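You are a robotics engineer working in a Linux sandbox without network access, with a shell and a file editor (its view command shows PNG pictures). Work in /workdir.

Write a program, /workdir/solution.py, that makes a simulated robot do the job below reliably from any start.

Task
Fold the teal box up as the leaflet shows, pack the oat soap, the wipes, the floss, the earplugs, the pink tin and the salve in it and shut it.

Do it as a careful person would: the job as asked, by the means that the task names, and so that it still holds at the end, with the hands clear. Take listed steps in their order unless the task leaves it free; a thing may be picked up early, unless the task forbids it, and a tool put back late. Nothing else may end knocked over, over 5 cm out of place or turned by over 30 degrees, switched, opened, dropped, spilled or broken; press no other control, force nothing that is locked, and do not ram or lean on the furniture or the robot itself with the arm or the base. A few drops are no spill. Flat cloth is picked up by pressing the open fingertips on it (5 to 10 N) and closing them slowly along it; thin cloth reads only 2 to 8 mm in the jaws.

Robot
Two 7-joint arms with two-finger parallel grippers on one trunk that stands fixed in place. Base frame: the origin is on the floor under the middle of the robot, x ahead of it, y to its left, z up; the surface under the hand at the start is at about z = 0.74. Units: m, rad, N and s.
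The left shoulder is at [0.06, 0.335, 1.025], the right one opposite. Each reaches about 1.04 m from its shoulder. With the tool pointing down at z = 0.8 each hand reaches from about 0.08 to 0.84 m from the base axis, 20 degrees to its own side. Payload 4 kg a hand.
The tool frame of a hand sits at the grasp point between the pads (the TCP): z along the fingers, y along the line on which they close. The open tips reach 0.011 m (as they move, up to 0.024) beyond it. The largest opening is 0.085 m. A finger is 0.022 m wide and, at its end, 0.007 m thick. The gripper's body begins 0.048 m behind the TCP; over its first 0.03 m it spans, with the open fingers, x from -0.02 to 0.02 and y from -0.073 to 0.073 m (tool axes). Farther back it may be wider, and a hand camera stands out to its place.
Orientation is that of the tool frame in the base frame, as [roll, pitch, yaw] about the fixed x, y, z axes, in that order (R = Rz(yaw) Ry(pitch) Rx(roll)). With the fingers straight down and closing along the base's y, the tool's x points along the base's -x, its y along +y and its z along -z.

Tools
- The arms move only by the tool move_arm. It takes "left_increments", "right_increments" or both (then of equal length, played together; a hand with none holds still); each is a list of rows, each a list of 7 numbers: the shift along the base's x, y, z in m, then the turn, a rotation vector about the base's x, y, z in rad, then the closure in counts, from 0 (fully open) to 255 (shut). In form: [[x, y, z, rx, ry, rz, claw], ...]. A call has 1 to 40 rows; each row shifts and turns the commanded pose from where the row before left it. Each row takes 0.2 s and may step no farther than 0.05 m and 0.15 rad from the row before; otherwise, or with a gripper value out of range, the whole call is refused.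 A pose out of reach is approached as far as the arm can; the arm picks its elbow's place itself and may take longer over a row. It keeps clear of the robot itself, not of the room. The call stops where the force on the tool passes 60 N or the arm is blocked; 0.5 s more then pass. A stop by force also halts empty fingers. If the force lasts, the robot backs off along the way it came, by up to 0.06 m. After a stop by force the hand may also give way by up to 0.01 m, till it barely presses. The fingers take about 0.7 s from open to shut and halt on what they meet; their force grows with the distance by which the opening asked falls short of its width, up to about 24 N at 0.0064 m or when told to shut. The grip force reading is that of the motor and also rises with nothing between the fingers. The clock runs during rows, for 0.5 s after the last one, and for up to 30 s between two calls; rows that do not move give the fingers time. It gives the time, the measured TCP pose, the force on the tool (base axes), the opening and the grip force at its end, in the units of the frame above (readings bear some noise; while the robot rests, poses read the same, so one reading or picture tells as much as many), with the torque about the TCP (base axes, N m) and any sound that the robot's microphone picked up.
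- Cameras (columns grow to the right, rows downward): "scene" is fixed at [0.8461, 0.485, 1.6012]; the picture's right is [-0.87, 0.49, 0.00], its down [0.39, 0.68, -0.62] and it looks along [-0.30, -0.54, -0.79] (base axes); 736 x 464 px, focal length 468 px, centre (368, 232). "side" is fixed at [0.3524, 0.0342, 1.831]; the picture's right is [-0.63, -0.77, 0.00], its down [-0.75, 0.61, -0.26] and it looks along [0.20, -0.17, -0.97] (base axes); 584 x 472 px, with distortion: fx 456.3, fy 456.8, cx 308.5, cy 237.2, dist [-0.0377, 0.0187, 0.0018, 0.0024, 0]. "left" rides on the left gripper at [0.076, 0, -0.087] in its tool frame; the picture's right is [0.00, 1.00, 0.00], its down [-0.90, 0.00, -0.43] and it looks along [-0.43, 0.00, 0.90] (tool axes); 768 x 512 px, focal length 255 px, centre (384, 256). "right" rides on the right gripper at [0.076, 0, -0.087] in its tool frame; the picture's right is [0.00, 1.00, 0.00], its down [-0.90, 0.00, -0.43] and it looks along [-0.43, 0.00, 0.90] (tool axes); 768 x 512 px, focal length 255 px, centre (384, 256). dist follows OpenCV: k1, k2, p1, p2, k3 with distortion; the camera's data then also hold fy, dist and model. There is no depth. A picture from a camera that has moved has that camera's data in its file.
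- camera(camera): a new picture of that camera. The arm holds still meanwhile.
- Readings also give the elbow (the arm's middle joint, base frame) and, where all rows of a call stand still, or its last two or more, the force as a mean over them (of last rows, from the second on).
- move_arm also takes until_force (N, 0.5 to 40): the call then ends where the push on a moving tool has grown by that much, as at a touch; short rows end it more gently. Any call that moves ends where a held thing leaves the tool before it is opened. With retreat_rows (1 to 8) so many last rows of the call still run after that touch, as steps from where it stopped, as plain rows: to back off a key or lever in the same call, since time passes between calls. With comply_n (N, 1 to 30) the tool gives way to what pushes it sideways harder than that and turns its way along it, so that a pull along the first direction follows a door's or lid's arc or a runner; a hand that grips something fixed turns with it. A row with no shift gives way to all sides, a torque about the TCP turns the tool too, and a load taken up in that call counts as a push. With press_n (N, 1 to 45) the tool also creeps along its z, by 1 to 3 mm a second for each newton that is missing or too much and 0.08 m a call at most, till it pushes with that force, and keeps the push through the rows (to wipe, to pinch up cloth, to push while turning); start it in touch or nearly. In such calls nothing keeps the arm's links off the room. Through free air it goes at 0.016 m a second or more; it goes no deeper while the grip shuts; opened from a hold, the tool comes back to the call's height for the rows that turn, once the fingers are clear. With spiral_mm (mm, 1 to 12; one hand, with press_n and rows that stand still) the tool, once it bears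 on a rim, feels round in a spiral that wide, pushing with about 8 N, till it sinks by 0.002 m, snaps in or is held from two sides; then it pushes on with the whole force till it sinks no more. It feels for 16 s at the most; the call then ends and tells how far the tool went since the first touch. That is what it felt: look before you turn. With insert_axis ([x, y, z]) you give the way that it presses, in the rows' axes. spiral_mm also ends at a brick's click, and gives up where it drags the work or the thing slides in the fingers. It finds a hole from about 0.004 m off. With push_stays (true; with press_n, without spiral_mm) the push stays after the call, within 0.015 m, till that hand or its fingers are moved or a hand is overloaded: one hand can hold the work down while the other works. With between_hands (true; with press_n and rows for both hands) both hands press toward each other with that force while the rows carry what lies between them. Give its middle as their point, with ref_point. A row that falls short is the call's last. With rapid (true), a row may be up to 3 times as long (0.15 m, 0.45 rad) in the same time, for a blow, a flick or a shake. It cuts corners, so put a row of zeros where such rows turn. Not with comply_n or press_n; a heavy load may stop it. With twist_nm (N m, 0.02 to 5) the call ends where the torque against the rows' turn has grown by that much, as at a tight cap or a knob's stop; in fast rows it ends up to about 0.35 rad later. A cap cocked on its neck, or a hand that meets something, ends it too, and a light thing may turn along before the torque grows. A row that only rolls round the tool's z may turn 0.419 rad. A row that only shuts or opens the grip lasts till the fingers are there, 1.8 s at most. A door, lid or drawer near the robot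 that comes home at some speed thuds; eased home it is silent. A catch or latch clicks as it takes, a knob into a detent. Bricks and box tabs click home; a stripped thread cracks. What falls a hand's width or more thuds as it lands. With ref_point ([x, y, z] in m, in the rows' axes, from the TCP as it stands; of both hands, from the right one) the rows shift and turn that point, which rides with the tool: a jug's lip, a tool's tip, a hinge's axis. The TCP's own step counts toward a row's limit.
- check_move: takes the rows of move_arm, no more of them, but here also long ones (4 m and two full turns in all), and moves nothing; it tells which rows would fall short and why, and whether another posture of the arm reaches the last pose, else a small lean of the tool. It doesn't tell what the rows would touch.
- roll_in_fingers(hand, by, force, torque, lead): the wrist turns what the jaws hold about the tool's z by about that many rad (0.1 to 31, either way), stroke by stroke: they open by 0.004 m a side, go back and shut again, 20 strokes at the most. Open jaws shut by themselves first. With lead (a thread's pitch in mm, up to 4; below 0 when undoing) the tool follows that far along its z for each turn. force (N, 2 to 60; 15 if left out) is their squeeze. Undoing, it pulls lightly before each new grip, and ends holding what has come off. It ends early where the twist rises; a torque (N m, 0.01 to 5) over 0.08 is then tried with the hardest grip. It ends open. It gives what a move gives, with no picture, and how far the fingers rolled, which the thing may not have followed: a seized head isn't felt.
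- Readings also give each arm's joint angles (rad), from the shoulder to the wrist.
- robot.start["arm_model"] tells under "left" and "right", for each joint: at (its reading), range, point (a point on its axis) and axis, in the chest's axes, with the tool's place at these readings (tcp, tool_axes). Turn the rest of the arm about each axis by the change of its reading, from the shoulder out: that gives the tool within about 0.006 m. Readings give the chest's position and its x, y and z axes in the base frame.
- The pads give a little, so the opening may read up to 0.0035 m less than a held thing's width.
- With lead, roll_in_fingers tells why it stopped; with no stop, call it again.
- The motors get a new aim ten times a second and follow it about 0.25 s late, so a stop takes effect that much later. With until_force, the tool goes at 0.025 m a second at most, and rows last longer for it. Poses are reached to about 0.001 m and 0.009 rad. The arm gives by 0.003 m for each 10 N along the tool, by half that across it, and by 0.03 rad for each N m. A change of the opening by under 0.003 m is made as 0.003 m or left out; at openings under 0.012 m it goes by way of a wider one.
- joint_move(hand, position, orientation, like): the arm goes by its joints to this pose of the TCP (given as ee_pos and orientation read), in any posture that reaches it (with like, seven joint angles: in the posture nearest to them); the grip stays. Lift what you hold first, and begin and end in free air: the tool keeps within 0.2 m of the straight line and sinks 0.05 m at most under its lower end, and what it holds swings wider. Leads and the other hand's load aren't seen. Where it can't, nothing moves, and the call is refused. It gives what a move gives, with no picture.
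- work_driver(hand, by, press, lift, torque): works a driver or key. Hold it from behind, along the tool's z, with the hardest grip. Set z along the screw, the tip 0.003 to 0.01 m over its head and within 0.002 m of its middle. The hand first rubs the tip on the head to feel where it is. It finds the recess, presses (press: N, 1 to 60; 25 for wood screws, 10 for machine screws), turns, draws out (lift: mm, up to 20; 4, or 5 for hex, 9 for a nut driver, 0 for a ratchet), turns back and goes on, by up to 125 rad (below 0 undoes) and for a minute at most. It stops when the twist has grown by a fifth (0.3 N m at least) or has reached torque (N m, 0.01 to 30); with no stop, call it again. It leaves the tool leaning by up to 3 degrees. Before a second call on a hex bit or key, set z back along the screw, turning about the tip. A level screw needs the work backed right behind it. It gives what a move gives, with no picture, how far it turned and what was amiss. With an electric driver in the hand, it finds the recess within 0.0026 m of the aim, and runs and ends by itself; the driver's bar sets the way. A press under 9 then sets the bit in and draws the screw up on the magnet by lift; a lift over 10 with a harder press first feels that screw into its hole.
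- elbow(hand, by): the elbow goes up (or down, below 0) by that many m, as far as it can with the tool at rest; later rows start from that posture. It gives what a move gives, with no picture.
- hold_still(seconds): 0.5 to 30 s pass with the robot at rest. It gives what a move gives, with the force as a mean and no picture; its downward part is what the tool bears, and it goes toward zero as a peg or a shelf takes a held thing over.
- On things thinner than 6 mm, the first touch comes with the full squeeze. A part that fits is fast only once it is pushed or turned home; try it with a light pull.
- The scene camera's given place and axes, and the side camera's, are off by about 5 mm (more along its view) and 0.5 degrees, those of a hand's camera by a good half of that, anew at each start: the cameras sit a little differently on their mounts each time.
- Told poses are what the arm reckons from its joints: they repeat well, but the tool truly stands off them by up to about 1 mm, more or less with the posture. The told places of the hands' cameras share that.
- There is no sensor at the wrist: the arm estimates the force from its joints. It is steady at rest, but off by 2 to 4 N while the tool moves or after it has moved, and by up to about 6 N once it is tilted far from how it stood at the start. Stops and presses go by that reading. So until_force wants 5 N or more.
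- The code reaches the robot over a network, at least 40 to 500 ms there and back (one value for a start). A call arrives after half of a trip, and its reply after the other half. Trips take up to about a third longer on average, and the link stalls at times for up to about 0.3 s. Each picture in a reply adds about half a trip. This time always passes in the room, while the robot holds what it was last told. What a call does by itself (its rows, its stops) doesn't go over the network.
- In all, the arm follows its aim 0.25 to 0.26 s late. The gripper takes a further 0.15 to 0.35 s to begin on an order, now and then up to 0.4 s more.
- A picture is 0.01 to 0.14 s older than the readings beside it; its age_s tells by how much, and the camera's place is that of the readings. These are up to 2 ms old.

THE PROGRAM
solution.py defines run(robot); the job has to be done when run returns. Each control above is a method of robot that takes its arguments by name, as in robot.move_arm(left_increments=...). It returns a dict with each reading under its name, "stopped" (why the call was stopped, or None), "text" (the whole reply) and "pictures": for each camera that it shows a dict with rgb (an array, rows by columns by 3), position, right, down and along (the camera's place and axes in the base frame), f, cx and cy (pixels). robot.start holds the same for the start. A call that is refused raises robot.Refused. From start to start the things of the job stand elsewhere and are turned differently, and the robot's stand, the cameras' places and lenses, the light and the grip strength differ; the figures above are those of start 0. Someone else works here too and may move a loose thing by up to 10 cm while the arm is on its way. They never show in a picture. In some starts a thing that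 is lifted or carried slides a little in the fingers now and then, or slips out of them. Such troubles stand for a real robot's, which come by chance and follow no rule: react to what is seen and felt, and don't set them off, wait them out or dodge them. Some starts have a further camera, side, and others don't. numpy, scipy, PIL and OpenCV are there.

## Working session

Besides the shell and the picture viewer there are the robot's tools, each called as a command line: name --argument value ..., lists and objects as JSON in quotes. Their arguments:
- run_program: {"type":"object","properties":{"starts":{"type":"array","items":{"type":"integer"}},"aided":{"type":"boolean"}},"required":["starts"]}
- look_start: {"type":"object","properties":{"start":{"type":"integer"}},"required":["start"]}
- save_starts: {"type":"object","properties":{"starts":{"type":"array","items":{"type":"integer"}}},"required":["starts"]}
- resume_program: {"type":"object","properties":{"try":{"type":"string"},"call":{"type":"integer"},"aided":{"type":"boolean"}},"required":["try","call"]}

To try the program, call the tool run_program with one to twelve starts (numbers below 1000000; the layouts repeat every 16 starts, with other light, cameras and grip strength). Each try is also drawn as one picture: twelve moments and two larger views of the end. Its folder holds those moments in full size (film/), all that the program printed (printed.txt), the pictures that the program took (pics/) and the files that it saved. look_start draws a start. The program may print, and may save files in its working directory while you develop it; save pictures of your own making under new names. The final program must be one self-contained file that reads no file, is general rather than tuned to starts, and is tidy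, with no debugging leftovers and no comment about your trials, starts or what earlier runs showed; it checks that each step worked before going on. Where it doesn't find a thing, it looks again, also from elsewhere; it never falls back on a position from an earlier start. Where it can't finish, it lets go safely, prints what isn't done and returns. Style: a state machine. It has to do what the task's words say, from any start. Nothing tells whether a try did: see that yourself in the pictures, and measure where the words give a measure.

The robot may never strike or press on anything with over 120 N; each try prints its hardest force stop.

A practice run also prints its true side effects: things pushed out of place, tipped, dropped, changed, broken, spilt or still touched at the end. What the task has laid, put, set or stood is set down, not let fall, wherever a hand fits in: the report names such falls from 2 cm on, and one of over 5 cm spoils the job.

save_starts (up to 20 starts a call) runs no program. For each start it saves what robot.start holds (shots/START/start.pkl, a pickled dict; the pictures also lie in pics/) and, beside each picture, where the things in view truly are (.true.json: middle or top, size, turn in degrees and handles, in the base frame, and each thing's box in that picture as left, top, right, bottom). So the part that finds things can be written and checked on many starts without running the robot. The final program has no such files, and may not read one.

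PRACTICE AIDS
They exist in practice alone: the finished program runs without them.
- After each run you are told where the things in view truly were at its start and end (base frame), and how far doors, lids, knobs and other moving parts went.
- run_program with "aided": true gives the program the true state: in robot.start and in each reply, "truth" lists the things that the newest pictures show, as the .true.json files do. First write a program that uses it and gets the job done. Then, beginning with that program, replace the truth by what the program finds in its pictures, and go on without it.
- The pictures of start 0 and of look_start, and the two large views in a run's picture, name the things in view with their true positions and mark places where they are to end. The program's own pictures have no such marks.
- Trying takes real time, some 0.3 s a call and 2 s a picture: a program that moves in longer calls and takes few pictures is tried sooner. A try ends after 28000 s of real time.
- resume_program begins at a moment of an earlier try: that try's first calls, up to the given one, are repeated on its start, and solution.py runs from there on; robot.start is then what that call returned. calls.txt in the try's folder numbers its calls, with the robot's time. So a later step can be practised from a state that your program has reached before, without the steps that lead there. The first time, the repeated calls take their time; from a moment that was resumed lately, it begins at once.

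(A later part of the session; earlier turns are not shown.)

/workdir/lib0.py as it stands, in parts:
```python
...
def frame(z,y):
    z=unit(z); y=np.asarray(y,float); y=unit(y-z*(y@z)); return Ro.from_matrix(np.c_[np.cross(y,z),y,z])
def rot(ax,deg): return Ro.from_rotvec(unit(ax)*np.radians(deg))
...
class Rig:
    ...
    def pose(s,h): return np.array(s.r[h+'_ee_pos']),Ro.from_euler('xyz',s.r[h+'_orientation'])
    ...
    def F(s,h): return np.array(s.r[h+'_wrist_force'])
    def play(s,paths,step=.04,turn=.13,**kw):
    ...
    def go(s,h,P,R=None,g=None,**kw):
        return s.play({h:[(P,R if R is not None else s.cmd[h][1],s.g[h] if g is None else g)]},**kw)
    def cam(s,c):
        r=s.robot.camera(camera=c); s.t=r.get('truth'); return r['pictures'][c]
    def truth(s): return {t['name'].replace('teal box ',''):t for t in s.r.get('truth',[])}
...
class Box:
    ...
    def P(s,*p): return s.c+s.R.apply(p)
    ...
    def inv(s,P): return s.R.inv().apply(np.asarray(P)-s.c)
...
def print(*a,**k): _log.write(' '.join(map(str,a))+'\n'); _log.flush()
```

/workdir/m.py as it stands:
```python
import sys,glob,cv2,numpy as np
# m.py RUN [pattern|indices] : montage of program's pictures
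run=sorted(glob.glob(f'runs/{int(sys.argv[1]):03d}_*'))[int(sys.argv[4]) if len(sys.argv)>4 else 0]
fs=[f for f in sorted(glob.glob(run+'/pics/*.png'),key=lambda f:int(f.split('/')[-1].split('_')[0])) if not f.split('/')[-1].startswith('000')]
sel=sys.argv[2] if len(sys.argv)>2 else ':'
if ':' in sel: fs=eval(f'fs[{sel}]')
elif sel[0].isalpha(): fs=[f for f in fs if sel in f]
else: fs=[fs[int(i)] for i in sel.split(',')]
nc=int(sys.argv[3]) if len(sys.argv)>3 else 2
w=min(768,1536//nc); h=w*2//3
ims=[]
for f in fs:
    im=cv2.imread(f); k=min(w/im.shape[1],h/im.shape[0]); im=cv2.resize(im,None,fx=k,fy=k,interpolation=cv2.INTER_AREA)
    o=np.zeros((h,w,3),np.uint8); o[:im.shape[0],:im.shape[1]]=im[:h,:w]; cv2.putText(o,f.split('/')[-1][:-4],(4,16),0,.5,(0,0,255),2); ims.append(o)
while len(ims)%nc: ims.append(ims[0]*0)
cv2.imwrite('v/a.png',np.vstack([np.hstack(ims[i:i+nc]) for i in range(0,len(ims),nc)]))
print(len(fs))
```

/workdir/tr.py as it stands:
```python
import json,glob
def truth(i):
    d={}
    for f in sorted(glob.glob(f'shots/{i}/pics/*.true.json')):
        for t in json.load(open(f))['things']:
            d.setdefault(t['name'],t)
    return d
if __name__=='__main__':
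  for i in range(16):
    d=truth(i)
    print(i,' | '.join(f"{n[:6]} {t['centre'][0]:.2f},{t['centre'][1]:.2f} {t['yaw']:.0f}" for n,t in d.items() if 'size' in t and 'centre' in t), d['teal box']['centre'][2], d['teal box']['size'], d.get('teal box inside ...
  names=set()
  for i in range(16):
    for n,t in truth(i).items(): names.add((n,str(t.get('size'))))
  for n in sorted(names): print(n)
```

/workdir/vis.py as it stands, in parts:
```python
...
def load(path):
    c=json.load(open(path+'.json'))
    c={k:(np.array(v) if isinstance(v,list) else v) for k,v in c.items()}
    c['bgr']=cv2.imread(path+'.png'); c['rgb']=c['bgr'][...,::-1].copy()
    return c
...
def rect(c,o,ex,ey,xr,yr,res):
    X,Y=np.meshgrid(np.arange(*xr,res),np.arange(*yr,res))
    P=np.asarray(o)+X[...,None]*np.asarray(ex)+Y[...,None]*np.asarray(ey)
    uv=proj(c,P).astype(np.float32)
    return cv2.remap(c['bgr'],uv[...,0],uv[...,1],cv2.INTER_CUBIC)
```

```bash
cd /workdir; cat > e1.py <<'E'
def run(robot):
    s=Rig(robot); t=s.truth()['teal box']; B=Box(t['centre'],t['yaw'])
    def log(m,h): 
        t=s.truth()
        print(m,s.r['clock'],'err',((B.inv(s.pose(h)[0])-B.inv(s.cmd[h][0]))*1000).round(1),'F',B.R.inv().apply(s.F(h)).round(1),t['teal box']['centre'],t['teal box']['yaw'],[t[k]['now'] for k in ('left side','left back ear') if k in t])
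    Rh=B.R*frame([-.3,-.7,-1],[-1,0,0])
    hold=lambda z:B.P(0.05,0.0,z)-Rh.apply([0,0,.024])
    Rl=B.R*rot([1,0,0],10)*rot([0,1,0],-5)*frame([0,0,-1],[1,0,0])
    off=np.array([0,-.0425,.011])
    tipl=lambda x,y,z:B.P(x,y,z)-Rl.apply(off)
    s.play({'right':[(hold(.06),Rh,255)],'left':[(tipl(-.152,0,.2),Rl,0)]})
    s.go('right',hold(-.005)); log('same','right')
    s.go('left',tipl(-.152,0,.02)); s.cam('left')
    for z in (.003,.001,0,.0015):
        s.go('left',tipl(-.152,0,z)); log('down','left')
    for x in (-.145,-.141,-.137):
        s.go('left',tipl(x,0,.0015)); log('in','left')
    def arc(a,r=.0456,z0=.0015):
        a=np.radians(a); s.go('left',tipl(-.0914-r*np.cos(a),0,z0+r*np.sin(a))); log('arc %.0f'%np.degrees(a),'left')
    for a in (5,10,15,20,25,30,40,50,60): arc(a)
    s.cam('left')
    s.go('left',tipl(-.16,0,.05)); log('free','left')
    robot.hold_still(seconds=10); s.go('left',tipl(-.16,0,.008));log('free','left')
    for a in (10,20,30,40,50,60,70,80,90): arc(a,.042,0)
    s.cam('left')
    for a in (80,70,60,50,40,30): arc(a,.042,0)
    robot.hold_still(seconds=10); arc(30,.042,0)
    for a in (60,80,100,110,120,130): arc(a,.04,0)
    s.cam('left')
    for a in (110,90,70,50): arc(a,.04,0)
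    for i in range(2):
        robot.hold_still(seconds=20); arc(50,.04,0)
    s.cam('left'); s.cam('scene')
E
cat lib0.py e1.py > solution.py
```

```text
(no output)
```

run_program --starts '[0]' --aided true

```text
start 0: the program ran to its end; ended at 109 s after 59 calls; force stops 0; side effects: order box is still touched; picture: runs/006_start0/film.png
truly, at the start (base frame, m): teal box middle [0.527, 0.05, 0.741], turned 168.0 degrees; oat soap middle [0.656, 0.291, 0.75], turned 105.0 degrees; teal box inside top [0.527, 0.048, 0.743], turned 168.0 degrees; wipes middle [0.77, 0.168, 0.749], turned 94.0 degrees; floss middle [0.525, 0.338, 0.748], turned -18.0 degrees; earplugs middle [0.725, -0.45, 0.75], turned -140.0 degrees; pink tin middle [0.694, -0.181, 0.749], turned 90.0 degrees; salve middle [0.453, -0.306, 0.749], turned -8.0 degrees; teal box wall top middle [0.555, 0.18, 0.741], turned to -0.0 degrees (shut 90.0, open 0.0); teal box front wall middle [0.549, 0.151, 0.741], turned to -0.0 degrees (shut 90.0, open 0.0); teal box inner wall middle [0.561, 0.209, 0.741], turned to -0.0 degrees (shut 90.0, open 0.0); teal box right front ear middle [0.433, 0.175, 0.741], turned to -0.0 degrees (shut 90.0, open 0.0); teal box lid flap middle [0.465, -0.238, 0.741], turned to 0.0 degrees (shut 90.0, open 0.0); teal box right side middle [0.411, 0.075, 0.741], turned to 0.0 degrees (shut 90.0, open 0.0); teal box lid middle [0.484, -0.147, 0.741], turned to -0.0 degrees (shut 90.0, open 0.0); teal box left front ear middle [0.664, 0.125, 0.741], turned to -0.0 degrees (shut 90.0, open 0.0)
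truly, at the end (base frame, m): teal box middle [0.529, 0.054, 0.741], turned 168.0 degrees; oat soap middle [0.656, 0.291, 0.75], turned 105.0 degrees; teal box inside top [0.528, 0.052, 0.743], turned 168.0 degrees; wipes middle [0.77, 0.168, 0.749], turned 94.0 degrees; floss middle [0.525, 0.338, 0.748], turned -18.0 degrees; earplugs middle [0.725, -0.45, 0.75], turned -140.0 degrees; pink tin middle [0.694, -0.181, 0.749], turned 90.0 degrees; salve middle [0.453, -0.306, 0.749], turned -8.0 degrees; teal box left side middle [0.629, 0.033, 0.765], turned to 64.2 degrees (shut 90.0, open 0.0); teal box right side middle [0.413, 0.078, 0.742], turned to 0.2 degrees (shut 90.0, open 0.0); teal box left back ear middle [0.608, -0.067, 0.765], turned to 0.1 degrees (shut 90.0, open 0.0); teal box back wall middle [0.507, -0.047, 0.741], turned to 0.1 degrees (shut 90.0, open 0.0); teal box left front ear middle [0.65, 0.133, 0.765], turned to -0.0 degrees (shut 90.0, open 0.0); teal box right back ear middle [0.392, -0.022, 0.742], turned to 0.2 degrees (shut 90.0, open 0.0); teal box front wall middle [0.55, 0.155, 0.742], turned to 0.0 degrees (shut 90.0, open 0.0); teal box right front ear middle [0.434, 0.179, 0.742], turned to -0.0 degrees (shut 90.0, open 0.0)
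truly, parts that move: teal box wall top turns from 90 (shut) to 0 (open) degrees: -0 at the start, -0 to -0 on the way, -0 at the end; teal box front wall turns from 90 (shut) to 0 (open) degrees: -0 at the start, -0 to -0 on the way, 0 at the end; teal box inner wall turns from 90 (shut) to 0 (open) degrees: -0 at the start, -0 to -0 on the way, -0 at the end; teal box right front ear turns from 90 (shut) to 0 (open) degrees: -0 at the start, -0 to -0 on the way, -0 at the end; teal box lid flap turns from 90 (shut) to 0 (open) degrees: 0 at the start, 0 to 0 on the way, 0 at the end; teal box right side turns from 90 (shut) to 0 (open) degrees: 0 at the start, 0 to 0.2 on the way, 0.2 at the end; teal box lid turns from 90 (shut) to 0 (open) degrees: -0 at the start, -0 to -0 on the way, -0 at the end; teal box left front ear turns from 90 (shut) to 0 (open) degrees: -0 at the start, -0 to -0 on the way, -0 at the end
```

```bash
cd /workdir; cat runs/006*/log.txt; python3 m.py 6 1:5
```

```text
same 4.6 err [-0.8 -1.  14.2] F [ 5.3  9.5 29.6] [0.528, 0.052, 0.741] 168.0 [0.0]
down 7.4 err [-0.  -0.2  1.6] F [1.  0.2 0.3] [0.528, 0.052, 0.741] 168.0 [0.0, 0.1]
down 8.9 err [-0.2  0.2  0.9] F [-0.1 -2.1  2.8] [0.528, 0.052, 0.741] 168.0 [0.0, 0.1]
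down 9.7 err [-0.   0.2  2. ] F [-0.1 -2.   2.6] [0.528, 0.052, 0.741] 168.0 [0.0, 0.1]
down 10.5 err [-0.   0.2  0.5] F [-0.2 -1.9  1.9] [0.528, 0.052, 0.741] 168.0 [0.0, 0.1]
in 11.2 err [-0.3 -0.4  0.6] F [0.  0.  1.1] [0.528, 0.052, 0.741] 168.0 [0.0, 0.1]
in 12.0 err [-3.8 -0.7  0.8] F [-8.6  0.6 -1.1] [0.528, 0.052, 0.741] 168.0 [0.5, 0.1]
in 12.8 err [-6.7 -1.6  2.3] F [-12.5  -0.2  -2.1] [0.528, 0.053, 0.741] 168.0 [2.5, 0.1]
arc 5 13.6 err [-6.1 -2.1  1.7] F [-11.1  -0.7  -2.2] [0.528, 0.053, 0.741] 168.0 [6.1, 0.1]
arc 10 14.4 err [-6.3 -2.3  1.3] F [-11.2   0.7  -2.3] [0.528, 0.053, 0.741] 168.0 [10.1, 0.1]
arc 15 15.2 err [-6.3 -2.2  1.5] F [-11.6  -0.9  -1. ] [0.528, 0.053, 0.741] 168.0 [14.3, 0.1]
arc 20 15.9 err [-6.3 -2.4  0.9] F [-11.   -0.8  -1.2] [0.528, 0.053, 0.741] 168.0 [18.5, 0.1]
arc 25 16.7 err [-5.9 -2.6  1.7] F [-9.  -1.4 -0.4] [0.528, 0.053, 0.741] 168.0 [23.6, 0.1]
arc 30 17.5 err [-5.8 -2.3  1.9] F [-10.8  -0.3  -0.3] [0.528, 0.053, 0.741] 168.0 [28.0, 0.1]
arc 40 18.3 err [-6.1 -2.5  2.2] F [-8.8 -0.9  1.4] [0.528, 0.053, 0.741] 168.0 [37.0, 0.1]
arc 50 19.1 err [-5.5 -2.3  3.5] F [-7.4 -1.7  2.5] [0.528, 0.053, 0.741] 168.0 [47.2, 0.1]
arc 60 19.9 err [-5.7 -2.4  3.9] F [-8.2 -2.4  4. ] [0.528, 0.053, 0.741] 168.0 [55.8, 0.1]
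free 21.8 err [-0.3 -0.2 -0.2] F [ 0.3 -0.9 -0.2] [0.528, 0.053, 0.741] 168.0 [24.3, 0.1]
free 34.1 err [-0.2  0.1 -0.5] F [-0.5  0.3 -0.5] [0.528, 0.053, 0.741] 168.0 [24.2, 0.1]
arc 10 34.9 err [-3.9  0.1  3.7] F [-6.7  0.3  1.5] [0.528, 0.054, 0.741] 168.0 [29.5, 0.1]
arc 20 35.7 err [-2.6  0.1  1.8] F [-4.5  0.1 -1.2] [0.528, 0.054, 0.741] 168.0 [36.2, 0.1]
arc 30 36.5 err [-1.2  0.2  0.9] F [-3.3  0.9 -1. ] [0.528, 0.054, 0.741] 168.0 [44.0, 0.1]
arc 40 37.2 err [-0.9  0.1 -0.5] F [-4.6  0.4 -2.5] [0.528, 0.054, 0.741] 168.0 [50.8, 0.1]
arc 50 38.0 err [-0.3 -0.1 -1.2] F [-3.  -0.5 -4.4] [0.528, 0.054, 0.741] 168.0 [58.6, 0.1]
arc 60 38.8 err [-0.3 -0.  -1. ] F [-1.7 -0.7 -1.9] [0.528, 0.054, 0.741] 168.0 [66.5, 0.1]
arc 70 39.6 err [-0.3 -0.1 -1.3] F [-2.1 -1.2 -2.3] [0.528, 0.054, 0.741] 168.0 [74.3, 0.1]
arc 80 40.4 err [-0.6  0.5 -0.6] F [-3.7 -0.8 -1.6] [0.528, 0.054, 0.741] 168.0 [81.9, 0.1]
arc 90 41.2 err [-0.7  0.2 -0.2] F [-2.9 -0.6 -2.9] [0.528, 0.054, 0.741] 168.0 [90.9, 0.1]
arc 80 42.1 err [-0.6  0.2  0.5] F [-2.   1.4 -0.4] [0.528, 0.054, 0.741] 168.0 [81.9, 0.1]
arc 70 42.9 err [-0.2 -0.   0.5] F [-2.1  0.9  0. ] [0.528, 0.054, 0.741] 168.0 [74.5, 0.1]
arc 60 43.7 err [-0.2  0.1  0.4] F [-1.4 -0.5  0.7] [0.528, 0.054, 0.741] 168.0 [66.7, 0.1]
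arc 50 44.5 err [-0.3  0.1 -0.1] F [-1.5  0.2  1. ] [0.528, 0.054, 0.741] 168.0 [59.3, 0.1]
arc 40 45.2 err [-0.1  0.7  0.1] F [-1.  -0.3  0. ] [0.528, 0.054, 0.741] 168.0 [52.6, 0.1]
arc 30 46.8 err [-0.1 -0.1 -0. ] F [ 0.7 -0.6  0. ] [0.528, 0.054, 0.741] 168.0 [46.3, 0.1]
arc 30 58.1 err [-0.9  0.   0.7] F [ 0.3 -0.1  1.7] [0.528, 0.054, 0.741] 168.0 [45.0, 0.1]
arc 60 58.9 err [-0.7 -0.3  0.4] F [-1.   0.5 -2.8] [0.528, 0.054, 0.741] 168.0 [67.3, 0.1]
arc 80 59.7 err [-0.8 -0.2  0.1] F [-3.1 -0.8 -1.4] [0.528, 0.054, 0.741] 168.0 [82.2, 0.1]
arc 100 60.5 err [-2.4 -0.3  0.8] F [-5.3 -0.7 -3.1] [0.528, 0.054, 0.741] 168.0 [98.4, 0.1]
arc 110 61.3 err [-1.9 -0.4  0.9] F [-3.7  0.2 -1. ] [0.528, 0.054, 0.741] 168.0 [109.4, 0.1]
arc 120 62.1 err [-2.4 -0.1  1.6] F [-4.5 -1.5 -0.4] [0.528, 0.054, 0.741] 168.0 [118.4, 0.1]
arc 130 62.9 err [-2.6 -0.1  2.5] F [-3.7 -1.9  0.4] [0.528, 0.054, 0.741] 168.0 [128.0, 0.1]
arc 110 63.8 err [-0.5 -0.3  1.2] F [-0.6 -0.7  1.1] [0.528, 0.054, 0.741] 168.0 [111.4, 0.1]
arc 90 64.6 err [-0.6 -0.   0.8] F [-1.5 -0.1 -0.9] [0.528, 0.054, 0.741] 168.0 [91.6, 0.1]
arc 70 65.4 err [-0.  -0.8  0.2] F [ 1.4 -1.   0.9] [0.528, 0.054, 0.741] 168.0 [75.4, 0.1]
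arc 50 66.2 err [-0.2 -0.2  0. ] F [ 0.8 -1.3 -0.9] [0.528, 0.054, 0.741] 168.0 [64.3, 0.1]
arc 50 87.6 err [-0.5 -0.4  0.9] F [ 0.4 -0.2  0. ] [0.528, 0.054, 0.741] 168.0 [64.2, 0.1]
arc 50 109.0 err [-0.5 -0.4  0.9] F [ 0.4 -0.2  0.1] [0.529, 0.054, 0.741] 168.0 [64.2, 0.1]
4
```

```bash
cd /workdir
python3 -c "
from vis import *
from tr import truth
out=[]
for i in range(16):
    acc=None
    for cam in ('left','right'):
        c=load(f'shots/{i}/pics/000_{cam}'); 
        im=rect(c,[0,0,.74],[0,-1,0],[-1,0,0],(-.75,.75),(-1.0,-.25),.004)
        acc=im if acc is None else np.hstack([acc[:,:187],im[:,187:]])
    for x in (.3,.4,.5,.6,.7,.8,.9): cv2.line(acc,(0,int((1-x)/.004)),(8,int((1-x)/.004)),(0,0,255))
    for x in (.4,.8): cv2.line(acc,(0,int((1-x)/.004)),(400,int((1-x)/.004)),(0,0,255))
    cv2.putText(acc,str(i),(12,20),0,.6,(255,0,0),2); out.append(acc)
cv2.imwrite('v/a.png',np.vstack([np.hstack(out[i:i+4]) for i in range(0,16,4)]))
import pickle
for i in range(16):
    s=pickle.load(open(f'shots/{i}/start.pkl','rb')); print(i,s['chest position'],s['left_ee_pos'],s['right_ee_pos'],s['left_orientation'],s['left_joint angles'][6],s['right_joint angles'][6],s['arm_model']['left']['point'][1][1],s['arm_model']['right']['point'][1][1],s['pictures']['left']['f'])
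"
```

```text
0 [0.0, -0.0001, 1.0249] [0.513, 0.1798, 1.0102] [0.4855, -0.2442, 1.0346] [3.141, 0.0, -3.14] 2.581 2.377 0.3354 -0.3346 255.0
1 [0.0001, 0.0, 1.0248] [0.5498, 0.3025, 0.9892] [0.4439, -0.12, 1.0443] [3.142, 0.0, -3.14] 2.737 2.429 0.3349 -0.3354 255.0
2 [-0.0001, 0.0001, 1.0247] [0.5097, 0.188, 1.029] [0.4641, -0.2832, 1.0193] [3.141, 0.0, -3.14] 2.588 2.34 0.3353 -0.334 255.0
3 [-0.0, -0.0, 1.0248] [0.4924, 0.23, 1.0677] [0.5086, -0.1916, 0.977] [-3.141, 0.002, 3.142] 2.803 2.477 0.3354 -0.3353 255.0
4 [0.0, 0.0002, 1.0248] [0.4975, 0.2184, 1.0147] [0.494, -0.2275, 0.9853] [-3.142, 0.0, -3.141] 2.506 2.475 0.3351 -0.335 255.0
5 [0.0001, 0.0002, 1.025] [0.4826, 0.3703, 1.0549] [0.5364, -0.0828, 1.0006] [3.14, 0.0, 3.14] -2.616 2.429 0.3341 -0.3353 255.0
6 [0.0001, -0.0001, 1.0247] [0.5182, 0.3528, 1.0066] [0.5151, -0.1734, 0.9738] [-3.141, 0.0, -3.142] -2.777 2.464 0.3348 -0.3353 255.0
7 [-0.0, 0.0, 1.0247] [0.5448, 0.3108, 0.9777] [0.4391, -0.1373, 1.0797] [3.14, -0.002, -3.141] 2.494 2.466 0.3345 -0.3354 255.0
8 [0.0, -0.0, 1.0249] [0.4569, 0.2942, 1.0535] [0.4428, -0.1243, 1.065] [3.142, 0.0, -3.142] 2.243 2.45 0.3264 -0.3354 255.0
9 [-0.0, -0.0, 1.0247] [0.5808, 0.3988, 0.9747] [0.5179, -0.165, 0.9819] [3.141, 0.0, -3.141] -2.705 2.459 0.3352 -0.3353 255.0
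10 [0.0001, -0.0002, 1.0247] [0.505, 0.201, 0.9732] [0.4929, -0.2285, 1.0266] [3.142, 0.0, -3.14] 2.545 2.443 0.3353 -0.3349 255.0
11 [-0.0001, -0.0001, 1.0249] [0.4732, 0.2664, 1.0483] [0.517, -0.1676, 0.9917] [3.142, 0.0, -3.14] 2.808 2.466 0.3352 -0.3353 255.0
12 [-0.0, -0.0, 1.0248] [0.5018, 0.2079, 1.0529] [0.4744, -0.2644, 1.0425] [3.142, 0.0, -3.141] 2.58 2.393 0.3352 -0.3343 255.0
13 [-0.0, -0.0, 1.0248] [0.4846, 0.3272, 1.0802] [0.5242, -0.1434, 1.0194] [3.141, 0.002, -3.14] 2.58 2.478 0.3339 -0.3354 255.0
14 [0.0001, 0.0, 1.0247] [0.4525, 0.079, 1.0617] [0.4901, -0.2349, 1.0368] [3.141, 0.0, 3.142] 2.468 2.468 0.335 -0.3348 255.0
15 [0.0002, -0.0001, 1.0248] [0.546, 0.3639, 1.0299] [0.4288, -0.1667, 1.0796] [-3.142, 0.0, 3.141] -2.707 2.515 0.3348 -0.3353 255.0
```

View /workdir/v/a.png

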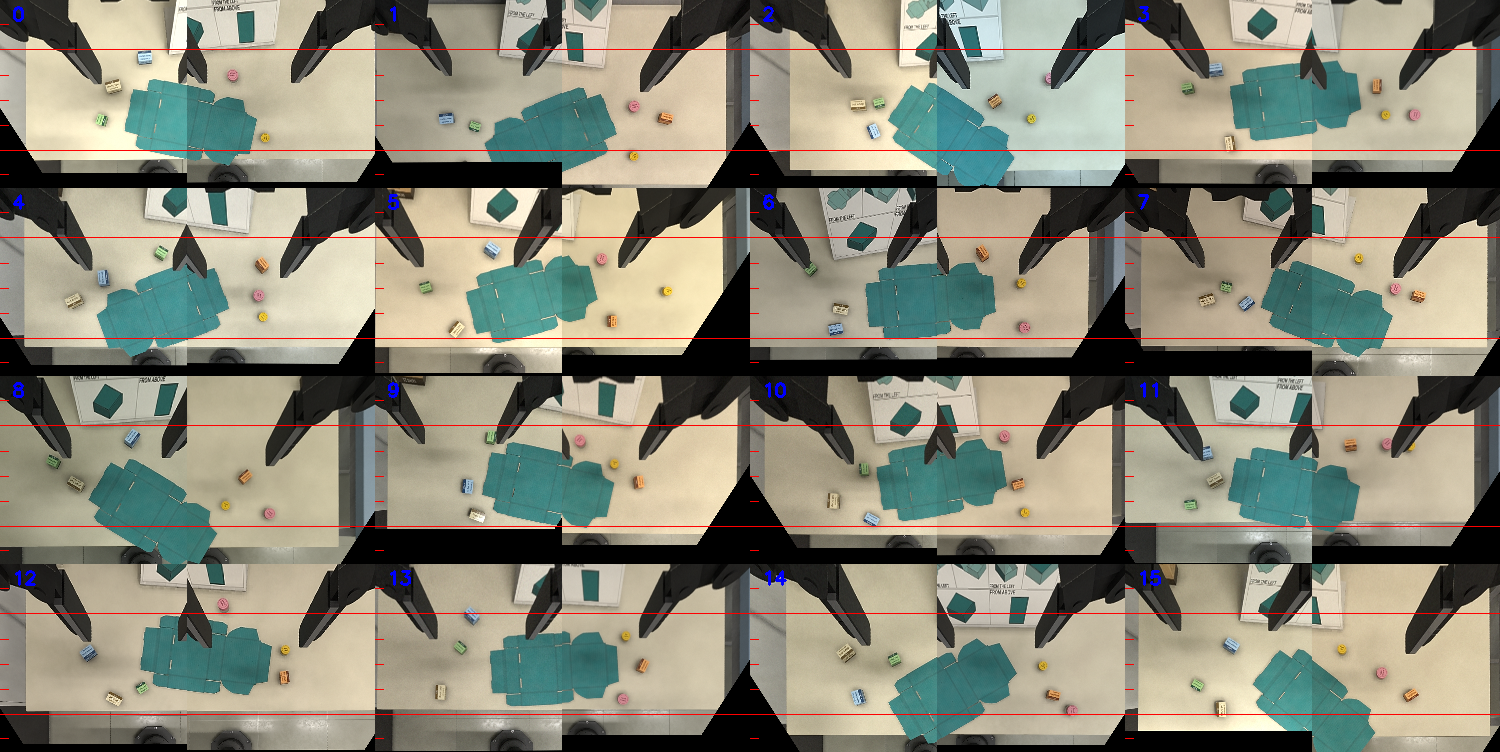

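```bash
cd /workdir
mkdir -p src; cat > src/a_head.py <<'E'
"""Folds a postal box from its flat blank, packs six small things in it and shuts it."""
from dataclasses import dataclass, replace

import cv2
import numpy as np
from scipy.optimize import least_squares
from scipy.spatial.transform import Rotation

UP = np.array([0.0, 0.0, 1.0])
HANDS = ("left", "right")


class Trouble(Exception):
    """A step could not be done."""


def cos(degrees):
    return np.cos(np.radians(degrees))


def sin(degrees):
    return np.sin(np.radians(degrees))


def unit(vector):
    return np.asarray(vector, float) / np.linalg.norm(vector)

E
cat > src/b_motion.py <<'E'

# ---------------------------------------------------------------- motion

MAX_GAP = 0.085
FINGER_HALF_WIDTH, FINGER_THICKNESS = 0.011, 0.007


@dataclass(frozen=True)
class Frame:
    """A frame on the table top. Its y lies to the left of its x (mirror 1) or to the right (mirror -1)."""
    origin: np.ndarray
    yaw: float
    mirror: int

    @property
    def axes(self):
        c, s = cos(self.yaw), sin(self.yaw)
        return np.array([[c, -s * self.mirror, 0], [s, c * self.mirror, 0], [0, 0, 1]])

    def to_base(self, points):
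        return self.origin + np.asarray(points, float) @ self.axes.T

    def from_base(self, points):
        return (np.asarray(points, float) - self.origin) @ self.axes


@dataclass(frozen=True)
class Grip:
    """A hand's pose in a Frame whose x points to the robot.

    x, y: the middle between the fingertips; z: the height of their lowest corner.
    spin: the hand's turn in degrees; its camera is on the robot's side at 0 and on the other hand's at 90.
    lean_x, lean_y: how far the top of the hand leans toward x and y, in degrees.
    """
    x: float
    y: float
    z: float
    spin: float = 180.0
    lean_x: float = 0.0
    lean_y: float = 0.0
    gap: float = 0.0

    def but(self, **changes):
        return replace(self, **changes)

    def moved(self, x=0.0, y=0.0, z=0.0):
        return replace(self, x=self.x + x, y=self.y + y, z=self.z + z)


def tip_reach(gap):
    """How far the fingertips reach beyond the tool's centre at this opening."""
    link = 0.0571
    return 0.011 + link * (np.sqrt(1 - (gap / 2 / link - 0.103) ** 2) - 0.7673)


def tool_pose(hand, frame, grip):
    """The tool's place and rotation matrix for a Grip."""
    turn = grip.spin if hand == "left" else -grip.spin
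    flat = Rotation.from_euler("z", frame.yaw + turn, degrees=True) * Rotation.from_euler("x", np.pi)
    lean = frame.axes @ np.radians([grip.lean_x, grip.lean_y, 0])
    axes = (Rotation.from_rotvec(np.cross(UP, lean)) * flat).as_matrix()
    corner = abs(axes[2, 0]) * FINGER_HALF_WIDTH + abs(axes[2, 1]) * (grip.gap / 2 + FINGER_THICKNESS)
    tips = frame.to_base([grip.x, grip.y, grip.z + corner])
    return tips - axes[:, 2] * tip_reach(grip.gap), axes


class Arms:
    """Keeps the commanded pose of both hands and turns paths of Grips into rows."""

    def __init__(self, robot):
        self.robot = robot
        self.reading = robot.start
        self.aim = {hand: self.pose(hand) for hand in HANDS}
        self.gap = {hand: min(self.opening(hand), MAX_GAP) for hand in HANDS}

    def pose(self, hand):
        turn = Rotation.from_euler("xyz", self.reading[hand + "_orientation"])
        return np.array(self.reading[hand + "_ee_pos"]), turn.as_matrix()

    def opening(self, hand):
        return self.reading[hand + "_finger_gap"]

    def force(self, hand):
        return np.array(self.reading[hand + "_wrist_force"])

    def lag(self, hand):
        """How far the tool stands off its commanded place."""
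        return self.pose(hand)[0] - self.aim[hand][0]

    def grip(self, hand, frame):
        """The commanded pose as a Grip in this frame."""
        place, axes = self.aim[hand]
        tilt = np.cross(UP, -axes[:, 2])
        tilt *= np.arccos(np.clip(-axes[2, 2], -1, 1)) / max(np.linalg.norm(tilt), 1e-9)
        camera = Rotation.from_rotvec(-tilt).apply(axes[:, 0])
        turn = np.degrees(np.arctan2(camera[1], camera[0])) - frame.yaw
        spin = ((turn if hand == "left" else -turn) + 30) % 360 - 30
        lean = np.degrees(np.cross(tilt, UP) @ frame.axes)
        grip = Grip(0, 0, 0, spin, lean[0], lean[1], self.gap[hand])
        return grip.moved(*(place - tool_pose(hand, frame, grip)[0]) @ frame.axes)

    def move(self, frame, paths, step=0.04, **options):
        """Plays paths ({hand: [Grip, ...]}) together, at most step metres a row. True if it ran through."""
        here = {hand: self.grip(hand, frame) for hand in paths}
        poses = {hand: [] for hand in paths}
        for index in range(max(map(len, paths.values()))):
            there = {hand: path[min(index, len(path) - 1)] for hand, path in paths.items()}
            ends = {hand: np.array([list(vars(g[hand]).values()) for g in (here, there)]) for hand in paths}
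            count = 1
            for first, last in ends.values():
                change = np.abs(last - first)
                angle = change[3] + np.hypot(change[4], change[5])
                count = max(count, np.linalg.norm(change[:3]) / step, angle / 7.5)
            for share in np.linspace(0, 1, int(np.ceil(count)) + 1)[1:]:
                for hand, (first, last) in ends.items():
                    grip = Grip(*(first + share * (last - first)))
                    poses[hand].append((*tool_pose(hand, frame, grip), grip.gap))
            here = there
        while any(poses.values()):
            if not self.send({hand: part[:40] for hand, part in poses.items()}, options):
                return False
            poses = {hand: part[40:] for hand, part in poses.items()}
        return True

    def send(self, poses, options):
        rows = {}
        for hand, part in poses.items():
            rows[hand + "_increments"] = []
            for place, axes, gap in part:
                turn = Rotation.from_matrix(axes @ self.aim[hand][1].T).as_rotvec()
                closure = np.clip(255 * (1 - gap / MAX_GAP), 0, 255)
                rows[hand + "_increments"].append([float(v) for v in (*(place - self.aim[hand][0]), *turn, closure)])
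                self.aim[hand], self.gap[hand] = (place, axes), gap
        self.reading = self.robot.move_arm(**rows, **options)
        if self.reading["stopped"]:
            for hand in poses:
                self.aim[hand] = self.pose(hand)
        return not self.reading["stopped"]

    def picture(self, camera):
        return self.robot.camera(camera=camera)["pictures"][camera]

E
cat > src/y_dev.py <<'E'

np.set_printoptions(precision=4,suppress=True,linewidth=200)
_log=open('log.txt','w')
def print(*a,**k): _log.write(' '.join(map(str,a))+'\n'); _log.flush()
class Spy:
    def __init__(s,robot): s.robot=robot; s.start=robot.start; s.Refused=robot.Refused; s.last=robot.start; s.n=0
    def __getattr__(s,k):
        f=getattr(s.robot,k)
        def g(**kw):
            r=f(**kw); s.n+=1
            if k!='check_move': s.last=r
            for l in r['text'].split('\n'):
                if l and not l.startswith(('left_','right_','chest','clock','left joints','right joints')): print('  >>',k,l)
            if r.get('stopped'): print('  STOP',r['stopped'])
            return r
        return g
    def truth(s): return {t['name'].replace('teal box ',''):t for t in s.last.get('truth',[])}
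    def ang(s):
        t=s.truth(); b=t.get('teal box',{})
        return f"{b.get('centre')} {b.get('yaw')} {b.get('tilt')} "+' '.join(f"{''.join(w[0] for w in n.split())}={v['now']:.0f}" for n,v in sorted(t.items()) if 'now' in v and abs(v['now'])>1)
    def frame(s):
        t=s.truth()['teal box']; y=t['yaw']%360; o=np.array([*t['centre'][:2],.74])
        return Frame(o,y,1) if 90<y<270 else Frame(o,(y+180)%360,-1)
E
cat > e2.py <<'E'
def run(robot):
    robot=Spy(robot); A=Arms(robot); B=robot.frame(); F,L='left','right'
    def log(m,h): print(m,robot.n,A.reading['clock'],'err',(A.lag(h)@B.axes*1000).round(1),'F',(A.force(h)@B.axes).round(1),robot.ang())
    def go(h,*g,**k): A.move(B,{h:list(g)},**k)
    A.move(B,{F:[Grip(0.05,-.27,.2)],L:[Grip(0.05,.40,.2)]})
    for h in HANDS: print(h,A.pose(h)[0],A.reading[h+'_orientation'],A.reading[h+'_joint angles'],A.reading[h+'_elbow'])
    for gap in (0,.02,.04,.06,.085):
        g=Grip(0.07,-.26,.01,gap=gap); go(F,g); go(F,g.but(z=-.003)); log(f'tip {gap} {A.opening(F)}',F); go(F,g)
    go(F,g.but(z=.1,gap=0))
    hold=Grip(0,.02,.003,180,0,30)
    A.move(B,{F:[Grip(0.16,-.02,.1,270,0,-12)],L:[hold.but(z=.06)]})
    go(L,hold.but(z=.006),hold.but(z=-.009)); log('hold',L)
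    A.picture('scene')
    for sx,spin,lead in ((1,270,.007),(-1,180,.011)):
        def at(u,z): return Grip(sx*(.0914+u+lead),-.02,z,spin,0,-12)
        go(F,at(.065,.09),at(.062,.01),at(.062,-.001)); log('down',F)
        go(F,at(.046,-.0005),step=.008); log('in',F)
        for aa in ((5,10,15,20),(27,35,42,50,58)):
            go(F,*[at(.046*cos(a),.046*sin(a)) for a in aa]); log(f'arc{aa[-1]}',F)
        go(F,at(.035,.055),at(.07,.05),at(.065,.008)); log('free',F)
        go(F,*[at(.0532*cos(a)+.0015*sin(a),.0532*sin(a)-.012) for a in (25,35,45,55,65,75,90)]); log('90',F)
        go(F,*[at(.041*cos(a)+.0015*sin(a),.041*sin(a)+.0015-.0015*cos(a)) for a in (100,115,130,145,160)]); log('160',F)
        for a in (170,180,188):
            go(F,at(.041*cos(a)+.0015*sin(a),.041*sin(a)+.0015-.0015*cos(a))); log(f'{a}',F)
        A.picture(L)
        go(F,*[at(.045*cos(a)+.0015*sin(a),.045*sin(a)+.0015-.0015*cos(a)) for a in (170,150,130,110,90,70)],at(.03,.09)); log('off',F)
    A.picture('scene'); A.picture(F)
    log('end',L)
E
cat src/a_head.py src/b_motion.py src/y_dev.py e2.py > solution.py
```

```text
(no output)
```

run_program --starts '[13]' --aided true

```text
start 13: the program ran to its end; ended at 77 s after 46 calls; force stops 0; side effects: order box is still touched; picture: runs/007_start13/film.png
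truly, at the start (base frame, m): teal box middle [0.581, 0.1, 0.741], turned -177.0 degrees; oat soap middle [0.484, 0.487, 0.75], turned 178.0 degrees; teal box inside top [0.581, 0.098, 0.743], turned -177.0 degrees; wipes middle [0.79, 0.367, 0.749], turned -132.0 degrees; floss middle [0.663, 0.41, 0.748], turned 49.0 degrees; earplugs middle [0.589, -0.312, 0.75], turned 154.0 degrees; pink tin middle [0.458, -0.235, 0.749], turned -106.0 degrees; salve middle [0.703, -0.246, 0.749], turned -96.0 degrees; teal box right lid wing middle [0.486, -0.111, 0.741], turned to 0.0 degrees (shut 90.0, open 0.0); teal box lid middle [0.593, -0.101, 0.741], turned to 0.0 degrees (shut 90.0, open 0.0); teal box lid flap middle [0.599, -0.195, 0.741], turned to 0.0 degrees (shut 90.0, open 0.0); teal box right back ear middle [0.469, -0.01, 0.741], turned to 0.0 degrees (shut 90.0, open 0.0); teal box back wall middle [0.587, -0.003, 0.741], turned to -0.0 degrees (shut 90.0, open 0.0); teal box left lid wing middle [0.7, -0.098, 0.741], turned to 0.0 degrees (shut 90.0, open 0.0); teal box inner wall middle [0.571, 0.262, 0.741], turned to -0.0 degrees (shut 90.0, open 0.0); teal box wall top middle [0.573, 0.233, 0.741], turned to -0.0 degrees (shut 90.0, open 0.0)
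truly, at the end (base frame, m): teal box middle [0.58, 0.102, 0.741], turned -176.0 degrees; oat soap middle [0.484, 0.487, 0.75], turned 178.0 degrees; teal box inside top [0.58, 0.101, 0.743], turned -176.0 degrees; wipes middle [0.79, 0.367, 0.749], turned -132.0 degrees; floss middle [0.663, 0.41, 0.748], turned 49.0 degrees; earplugs middle [0.589, -0.312, 0.75], turned 154.0 degrees; pink tin middle [0.458, -0.235, 0.749], turned -106.0 degrees; salve middle [0.703, -0.246, 0.749], turned -96.0 degrees; teal box back wall middle [0.588, -0.001, 0.741], turned to 0.1 degrees (shut 90.0, open 0.0); teal box left side middle [0.698, 0.111, 0.742], turned to 0.0 degrees (shut 90.0, open 0.0); teal box right side middle [0.462, 0.094, 0.742], turned to 0.1 degrees (shut 90.0, open 0.0); teal box front wall middle [0.573, 0.205, 0.741], turned to -0.0 degrees (shut 90.0, open 0.0); teal box right back ear middle [0.47, -0.009, 0.742], turned to 0.1 degrees (shut 90.0, open 0.0); teal box left back ear middle [0.706, 0.009, 0.742], turned to 0.0 degrees (shut 90.0, open 0.0); teal box left front ear middle [0.69, 0.213, 0.742], turned to -0.0 degrees (shut 90.0, open 0.0); teal box wall top middle [0.57, 0.235, 0.742], turned to 0.0 degrees (shut 90.0, open 0.0)
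truly, parts that move: teal box right lid wing turns from 90 (shut) to 0 (open) degrees: 0 at the start, 0 to 0 on the way, 0 at the end; teal box lid turns from 90 (shut) to 0 (open) degrees: 0 at the start, 0 to 0 on the way, 0 at the end; teal box lid flap turns from 90 (shut) to 0 (open) degrees: 0 at the start, 0 to 0 on the way, 0 at the end; teal box right back ear turns from 90 (shut) to 0 (open) degrees: 0 at the start, 0 to 0.1 on the way, 0.1 at the end; teal box back wall turns from 90 (shut) to 0 (open) degrees: -0 at the start, -0 to 0.1 on the way, 0.1 at the end; teal box left lid wing turns from 90 (shut) to 0 (open) degrees: 0 at the start, 0 to 0 on the way, 0 at the end; teal box inner wall turns from 90 (shut) to 0 (open) degrees: -0 at the start, -0 to -0 on the way, -0 at the end; teal box wall top turns from 90 (shut) to 0 (open) degrees: -0 at the start, -0 to -0 on the way, 0 at the end
```

```bash
cd /workdir; cat runs/007*/log.txt; python3 m.py 7 1:5
```

```text
left [0.5171 0.3668 0.9637] [-3.142, 0.0, 0.051] [-0.389, 0.473, -0.457, 1.573, 0.222, 1.15, -0.168] [0.233, 0.4069, 1.401]
right [ 0.5514 -0.3012  0.9637] [-3.138, 0.005, 0.052] [0.084, 0.503, 0.047, 1.459, -0.028, 1.183, 0.021] [0.2629, -0.318, 1.3932]
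tip 0 0.0 3 9.0 err [-0.8  0.5  3. ] F [3.2 0.9 5.3] [0.581, 0.1, 0.741] -177.0 0 
tip 0.02 0.0201 6 12.7 err [-0.3  0.5  3.1] F [ 2.9 -0.3  8.1] [0.581, 0.1, 0.741] -177.0 0 
tip 0.04 0.0399 9 16.4 err [ 0.1 -0.   3. ] F [ 1.9 -0.2  7.7] [0.581, 0.1, 0.741] -177.0 0 
tip 0.06 0.0604 12 20.2 err [0.2 0.2 2.9] F [ 3.7 -0.2  7.9] [0.581, 0.1, 0.741] -177.0 0 
tip 0.085 0.0857 15 24.0 err [-0.3 -0.   2.8] F [ 2.6 -0.7  5.8] [0.581, 0.1, 0.741] -177.0 0 
hold 19 32.0 err [-0.5 -1.7  9.5] F [ 2.6  4.5 13.6] [0.583, 0.101, 0.741] -177.0 0 
  >> camera taken
down 21 34.5 err [-0.8 -0.1  1. ] F [ 2.5 -1.2  2.2] [0.583, 0.101, 0.741] -177.0 0 
in 22 35.9 err [ 3.1 -0.5  0.7] F [ 9.  -0.6  1.6] [0.583, 0.101, 0.741] -177.0 0 
arc20 23 37.6 err [-0.9 -0.5  0.1] F [ 2.3 -0.  -1.4] [0.584, 0.102, 0.741] -177.0 0 
arc58 24 39.5 err [-0.7 -0.7  0.3] F [ 3.9  0.8 -0.2] [0.584, 0.102, 0.741] -177.0 0 
free 25 41.2 err [-0.5 -0.4  0.4] F [2.6 0.6 0.2] [0.584, 0.102, 0.741] -177.0 0 
90 26 43.5 err [-0.1 -0.5 -0.3] F [ 1.3  0.6 -0.1] [0.584, 0.102, 0.741] -177.0 0 
160 27 45.4 err [-0.3  0.1 -0.1] F [2.6 0.2 0.7] [0.584, 0.102, 0.741] -177.0 0 
170 28 46.4 err [-0.6 -0.3  1. ] F [ 1.2  0.9 -0.3] [0.584, 0.102, 0.741] -177.0 0 
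180 29 47.5 err [-0.7  0.1  0.4] F [2.1 0.1 0.1] [0.584, 0.102, 0.741] -177.0 0 
188 30 48.6 err [-0.3  0.5  5.3] F [ 4.  -1.5  8.5] [0.584, 0.102, 0.741] -177.0 0 
  >> camera taken
off 32 51.9 err [0.2 0.1 0.7] F [ 2.1 -0.2 -1.3] [0.584, 0.102, 0.741] -177.0 0 
down 33 56.1 err [-0.5 -0.4  0.4] F [0.3 0.1 0.8] [0.584, 0.102, 0.741] -177.0 0 
in 34 57.6 err [-5.6 -2.8  3.3] F [-6.9 -0.2 -2. ] [0.58, 0.102, 0.741] -176.0 0 ls=3
arc20 35 59.5 err [-0.2 -0.3  0.1] F [ 2.2 -0.3 -1.4] [0.58, 0.102, 0.741] -176.0 0 
arc58 36 61.3 err [-0.4 -0.1  1.4] F [ 1.4 -0.4 -1.4] [0.58, 0.102, 0.741] -176.0 0 
free 37 63.1 err [-0.4 -0.1  1.2] F [ 1.8 -0.8 -0.3] [0.58, 0.102, 0.741] -176.0 0 
90 38 66.1 err [-0.   0.5 -0. ] F [ 1.7  1.2 -0.4] [0.58, 0.102, 0.741] -176.0 0 
160 39 68.0 err [-0.   0.1  0.3] F [2.  0.1 0.2] [0.58, 0.102, 0.741] -176.0 0 
170 40 69.1 err [0.  0.5 0.5] F [1.8 0.9 0.6] [0.58, 0.102, 0.741] -176.0 0 
180 41 70.3 err [-0.3 -0.2 -0.1] F [1.9 0.7 1.1] [0.58, 0.102, 0.741] -176.0 0 
188 42 71.4 err [-0.6  0.1  4.3] F [ 4.6 -0.7  7.8] [0.58, 0.102, 0.741] -176.0 0 
  >> camera taken
off 44 75.3 err [-0.8 -0.3  1.2] F [ 2.1  0.5 -1.8] [0.58, 0.102, 0.741] -176.0 0 
  >> camera taken
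  >> camera taken
end 46 75.3 err [ 0.2 -3.4  9.3] F [ 2.4  1.7 13. ] [0.58, 0.102, 0.741] -176.0 0 
4
```

```bash
cd /workdir; cat > e3.py <<'E'
import pickle
def run(robot):
    robot=Spy(robot); A=Arms(robot); B=robot.frame(); F,L='left','right'; data=[]
    def go(h,*g,**k): A.move(B,{h:list(g)},**k)
    def rec(h,i): data.append((h,i,A.reading[h+'_joint angles'],A.lag(h),A.force(h),np.array(A.reading[h+'_wrist_torque']),A.pose(h),A.aim[h]))
    A.move(B,{F:[Grip(0.05,-.27,.2)],L:[Grip(0.05,.40,.2)]})
    i=0
    for h,gs in ((F,[Grip(.07,-.26,0),Grip(-.16,-.22,0,180,0,-25),Grip(.1,-.24,0,270,20,0)]),(L,[Grip(-.16,.12,0,180,0,30),Grip(.03,.36,0,90,0,0),Grip(-.16,0,0,200,20,15)])):
        for g in gs:
            i+=1
            go(h,A.grip(h,B).but(z=.1),g.but(z=.1),g.but(z=.005)); rec(h,i)
            for z in (-.006,-.016): go(h,g.but(z=z)); rec(h,i)
            for d in ((.005,0),(-.005,0),(0,.005),(0,-.005),(0,0)): go(h,g.but(z=-.016).moved(*d)); rec(h,i)
            go(h,g.but(z=-.006)); rec(h,i)
            go(h,g.but(z=.01)); rec(h,i)
        go(h,A.grip(h,B).but(z=.15),Grip(0.05,-.27 if h==F else .4,.2))
    pickle.dump((data,robot.start['arm_model']),open('data.pkl','wb'))
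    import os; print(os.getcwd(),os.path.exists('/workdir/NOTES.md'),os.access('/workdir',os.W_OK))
E
cat src/a_head.py src/b_motion.py src/y_dev.py e3.py > solution.py
```

```text
(no output)
```

run_program --starts '[13]'

```text
start 13: the program crashed; ended at 0 s after 0 calls; force stops 0; side effects: none; picture: runs/008_start13/film.png
truly, at the start (base frame, m): teal box middle [0.581, 0.1, 0.741], turned -177.0 degrees; oat soap middle [0.484, 0.487, 0.75], turned 178.0 degrees; teal box inside top [0.581, 0.098, 0.743], turned -177.0 degrees; wipes middle [0.79, 0.367, 0.749], turned -132.0 degrees; floss middle [0.663, 0.41, 0.748], turned 49.0 degrees; earplugs middle [0.589, -0.312, 0.75], turned 154.0 degrees; pink tin middle [0.458, -0.235, 0.749], turned -106.0 degrees; salve middle [0.703, -0.246, 0.749], turned -96.0 degrees; teal box right lid wing middle [0.486, -0.111, 0.741], turned to 0.0 degrees (shut 90.0, open 0.0); teal box lid middle [0.593, -0.101, 0.741], turned to 0.0 degrees (shut 90.0, open 0.0); teal box lid flap middle [0.599, -0.195, 0.741], turned to 0.0 degrees (shut 90.0, open 0.0); teal box right back ear middle [0.469, -0.01, 0.741], turned to 0.0 degrees (shut 90.0, open 0.0); teal box back wall middle [0.587, -0.003, 0.741], turned to -0.0 degrees (shut 90.0, open 0.0); teal box left lid wing middle [0.7, -0.098, 0.741], turned to 0.0 degrees (shut 90.0, open 0.0); teal box inner wall middle [0.571, 0.262, 0.741], turned to -0.0 degrees (shut 90.0, open 0.0); teal box wall top middle [0.573, 0.233, 0.741], turned to -0.0 degrees (shut 90.0, open 0.0)
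truly, at the end (base frame, m): teal box middle [0.581, 0.1, 0.741], turned -177.0 degrees; oat soap middle [0.484, 0.487, 0.75], turned 178.0 degrees; teal box inside top [0.581, 0.098, 0.743], turned -177.0 degrees; wipes middle [0.79, 0.367, 0.749], turned -132.0 degrees; floss middle [0.663, 0.41, 0.748], turned 49.0 degrees; earplugs middle [0.589, -0.312, 0.75], turned 154.0 degrees; pink tin middle [0.458, -0.235, 0.749], turned -106.0 degrees; salve middle [0.703, -0.246, 0.749], turned -96.0 degrees; teal box right lid wing middle [0.486, -0.111, 0.741], turned to 0.0 degrees (shut 90.0, open 0.0); teal box lid middle [0.593, -0.101, 0.741], turned to 0.0 degrees (shut 90.0, open 0.0); teal box lid flap middle [0.599, -0.195, 0.741], turned to 0.0 degrees (shut 90.0, open 0.0); teal box right back ear middle [0.469, -0.01, 0.741], turned to 0.0 degrees (shut 90.0, open 0.0); teal box back wall middle [0.587, -0.003, 0.741], turned to -0.0 degrees (shut 90.0, open 0.0); teal box left lid wing middle [0.7, -0.098, 0.741], turned to 0.0 degrees (shut 90.0, open 0.0); teal box inner wall middle [0.571, 0.262, 0.741], turned to -0.0 degrees (shut 90.0, open 0.0); teal box wall top middle [0.573, 0.233, 0.741], turned to -0.0 degrees (shut 90.0, open 0.0)
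truly, parts that move: teal box right lid wing turns from 90 (shut) to 0 (open) degrees: 0 at the start, 0 to 0 on the way, 0 at the end; teal box lid turns from 90 (shut) to 0 (open) degrees: 0 at the start, 0 to 0 on the way, 0 at the end; teal box lid flap turns from 90 (shut) to 0 (open) degrees: 0 at the start, 0 to 0 on the way, 0 at the end; teal box right back ear turns from 90 (shut) to 0 (open) degrees: 0 at the start, 0 to 0 on the way, 0 at the end; teal box back wall turns from 90 (shut) to 0 (open) degrees: -0 at the start, -0 to -0 on the way, -0 at the end; teal box left lid wing turns from 90 (shut) to 0 (open) degrees: 0 at the start, 0 to 0 on the way, 0 at the end; teal box inner wall turns from 90 (shut) to 0 (open) degrees: -0 at the start, -0 to -0 on the way, -0 at the end; teal box wall top turns from 90 (shut) to 0 (open) degrees: -0 at the start, -0 to -0 on the way, -0 at the end
Traceback (most recent call last):
  File "solution.py", line 195, in run
    robot=Spy(robot); A=Arms(robot); B=robot.frame(); F,L='left','right'; data=[]
                                       ~~~~~~~~~~~^^
  File "solution.py", line 191, in frame
    t=s.truth()['teal box']; y=t['yaw']%360; o=np.array([*t['centre'][:2],.74])
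      ~~~~~~~~~^^^^^^^^^^^^
KeyError: 'teal box'
```

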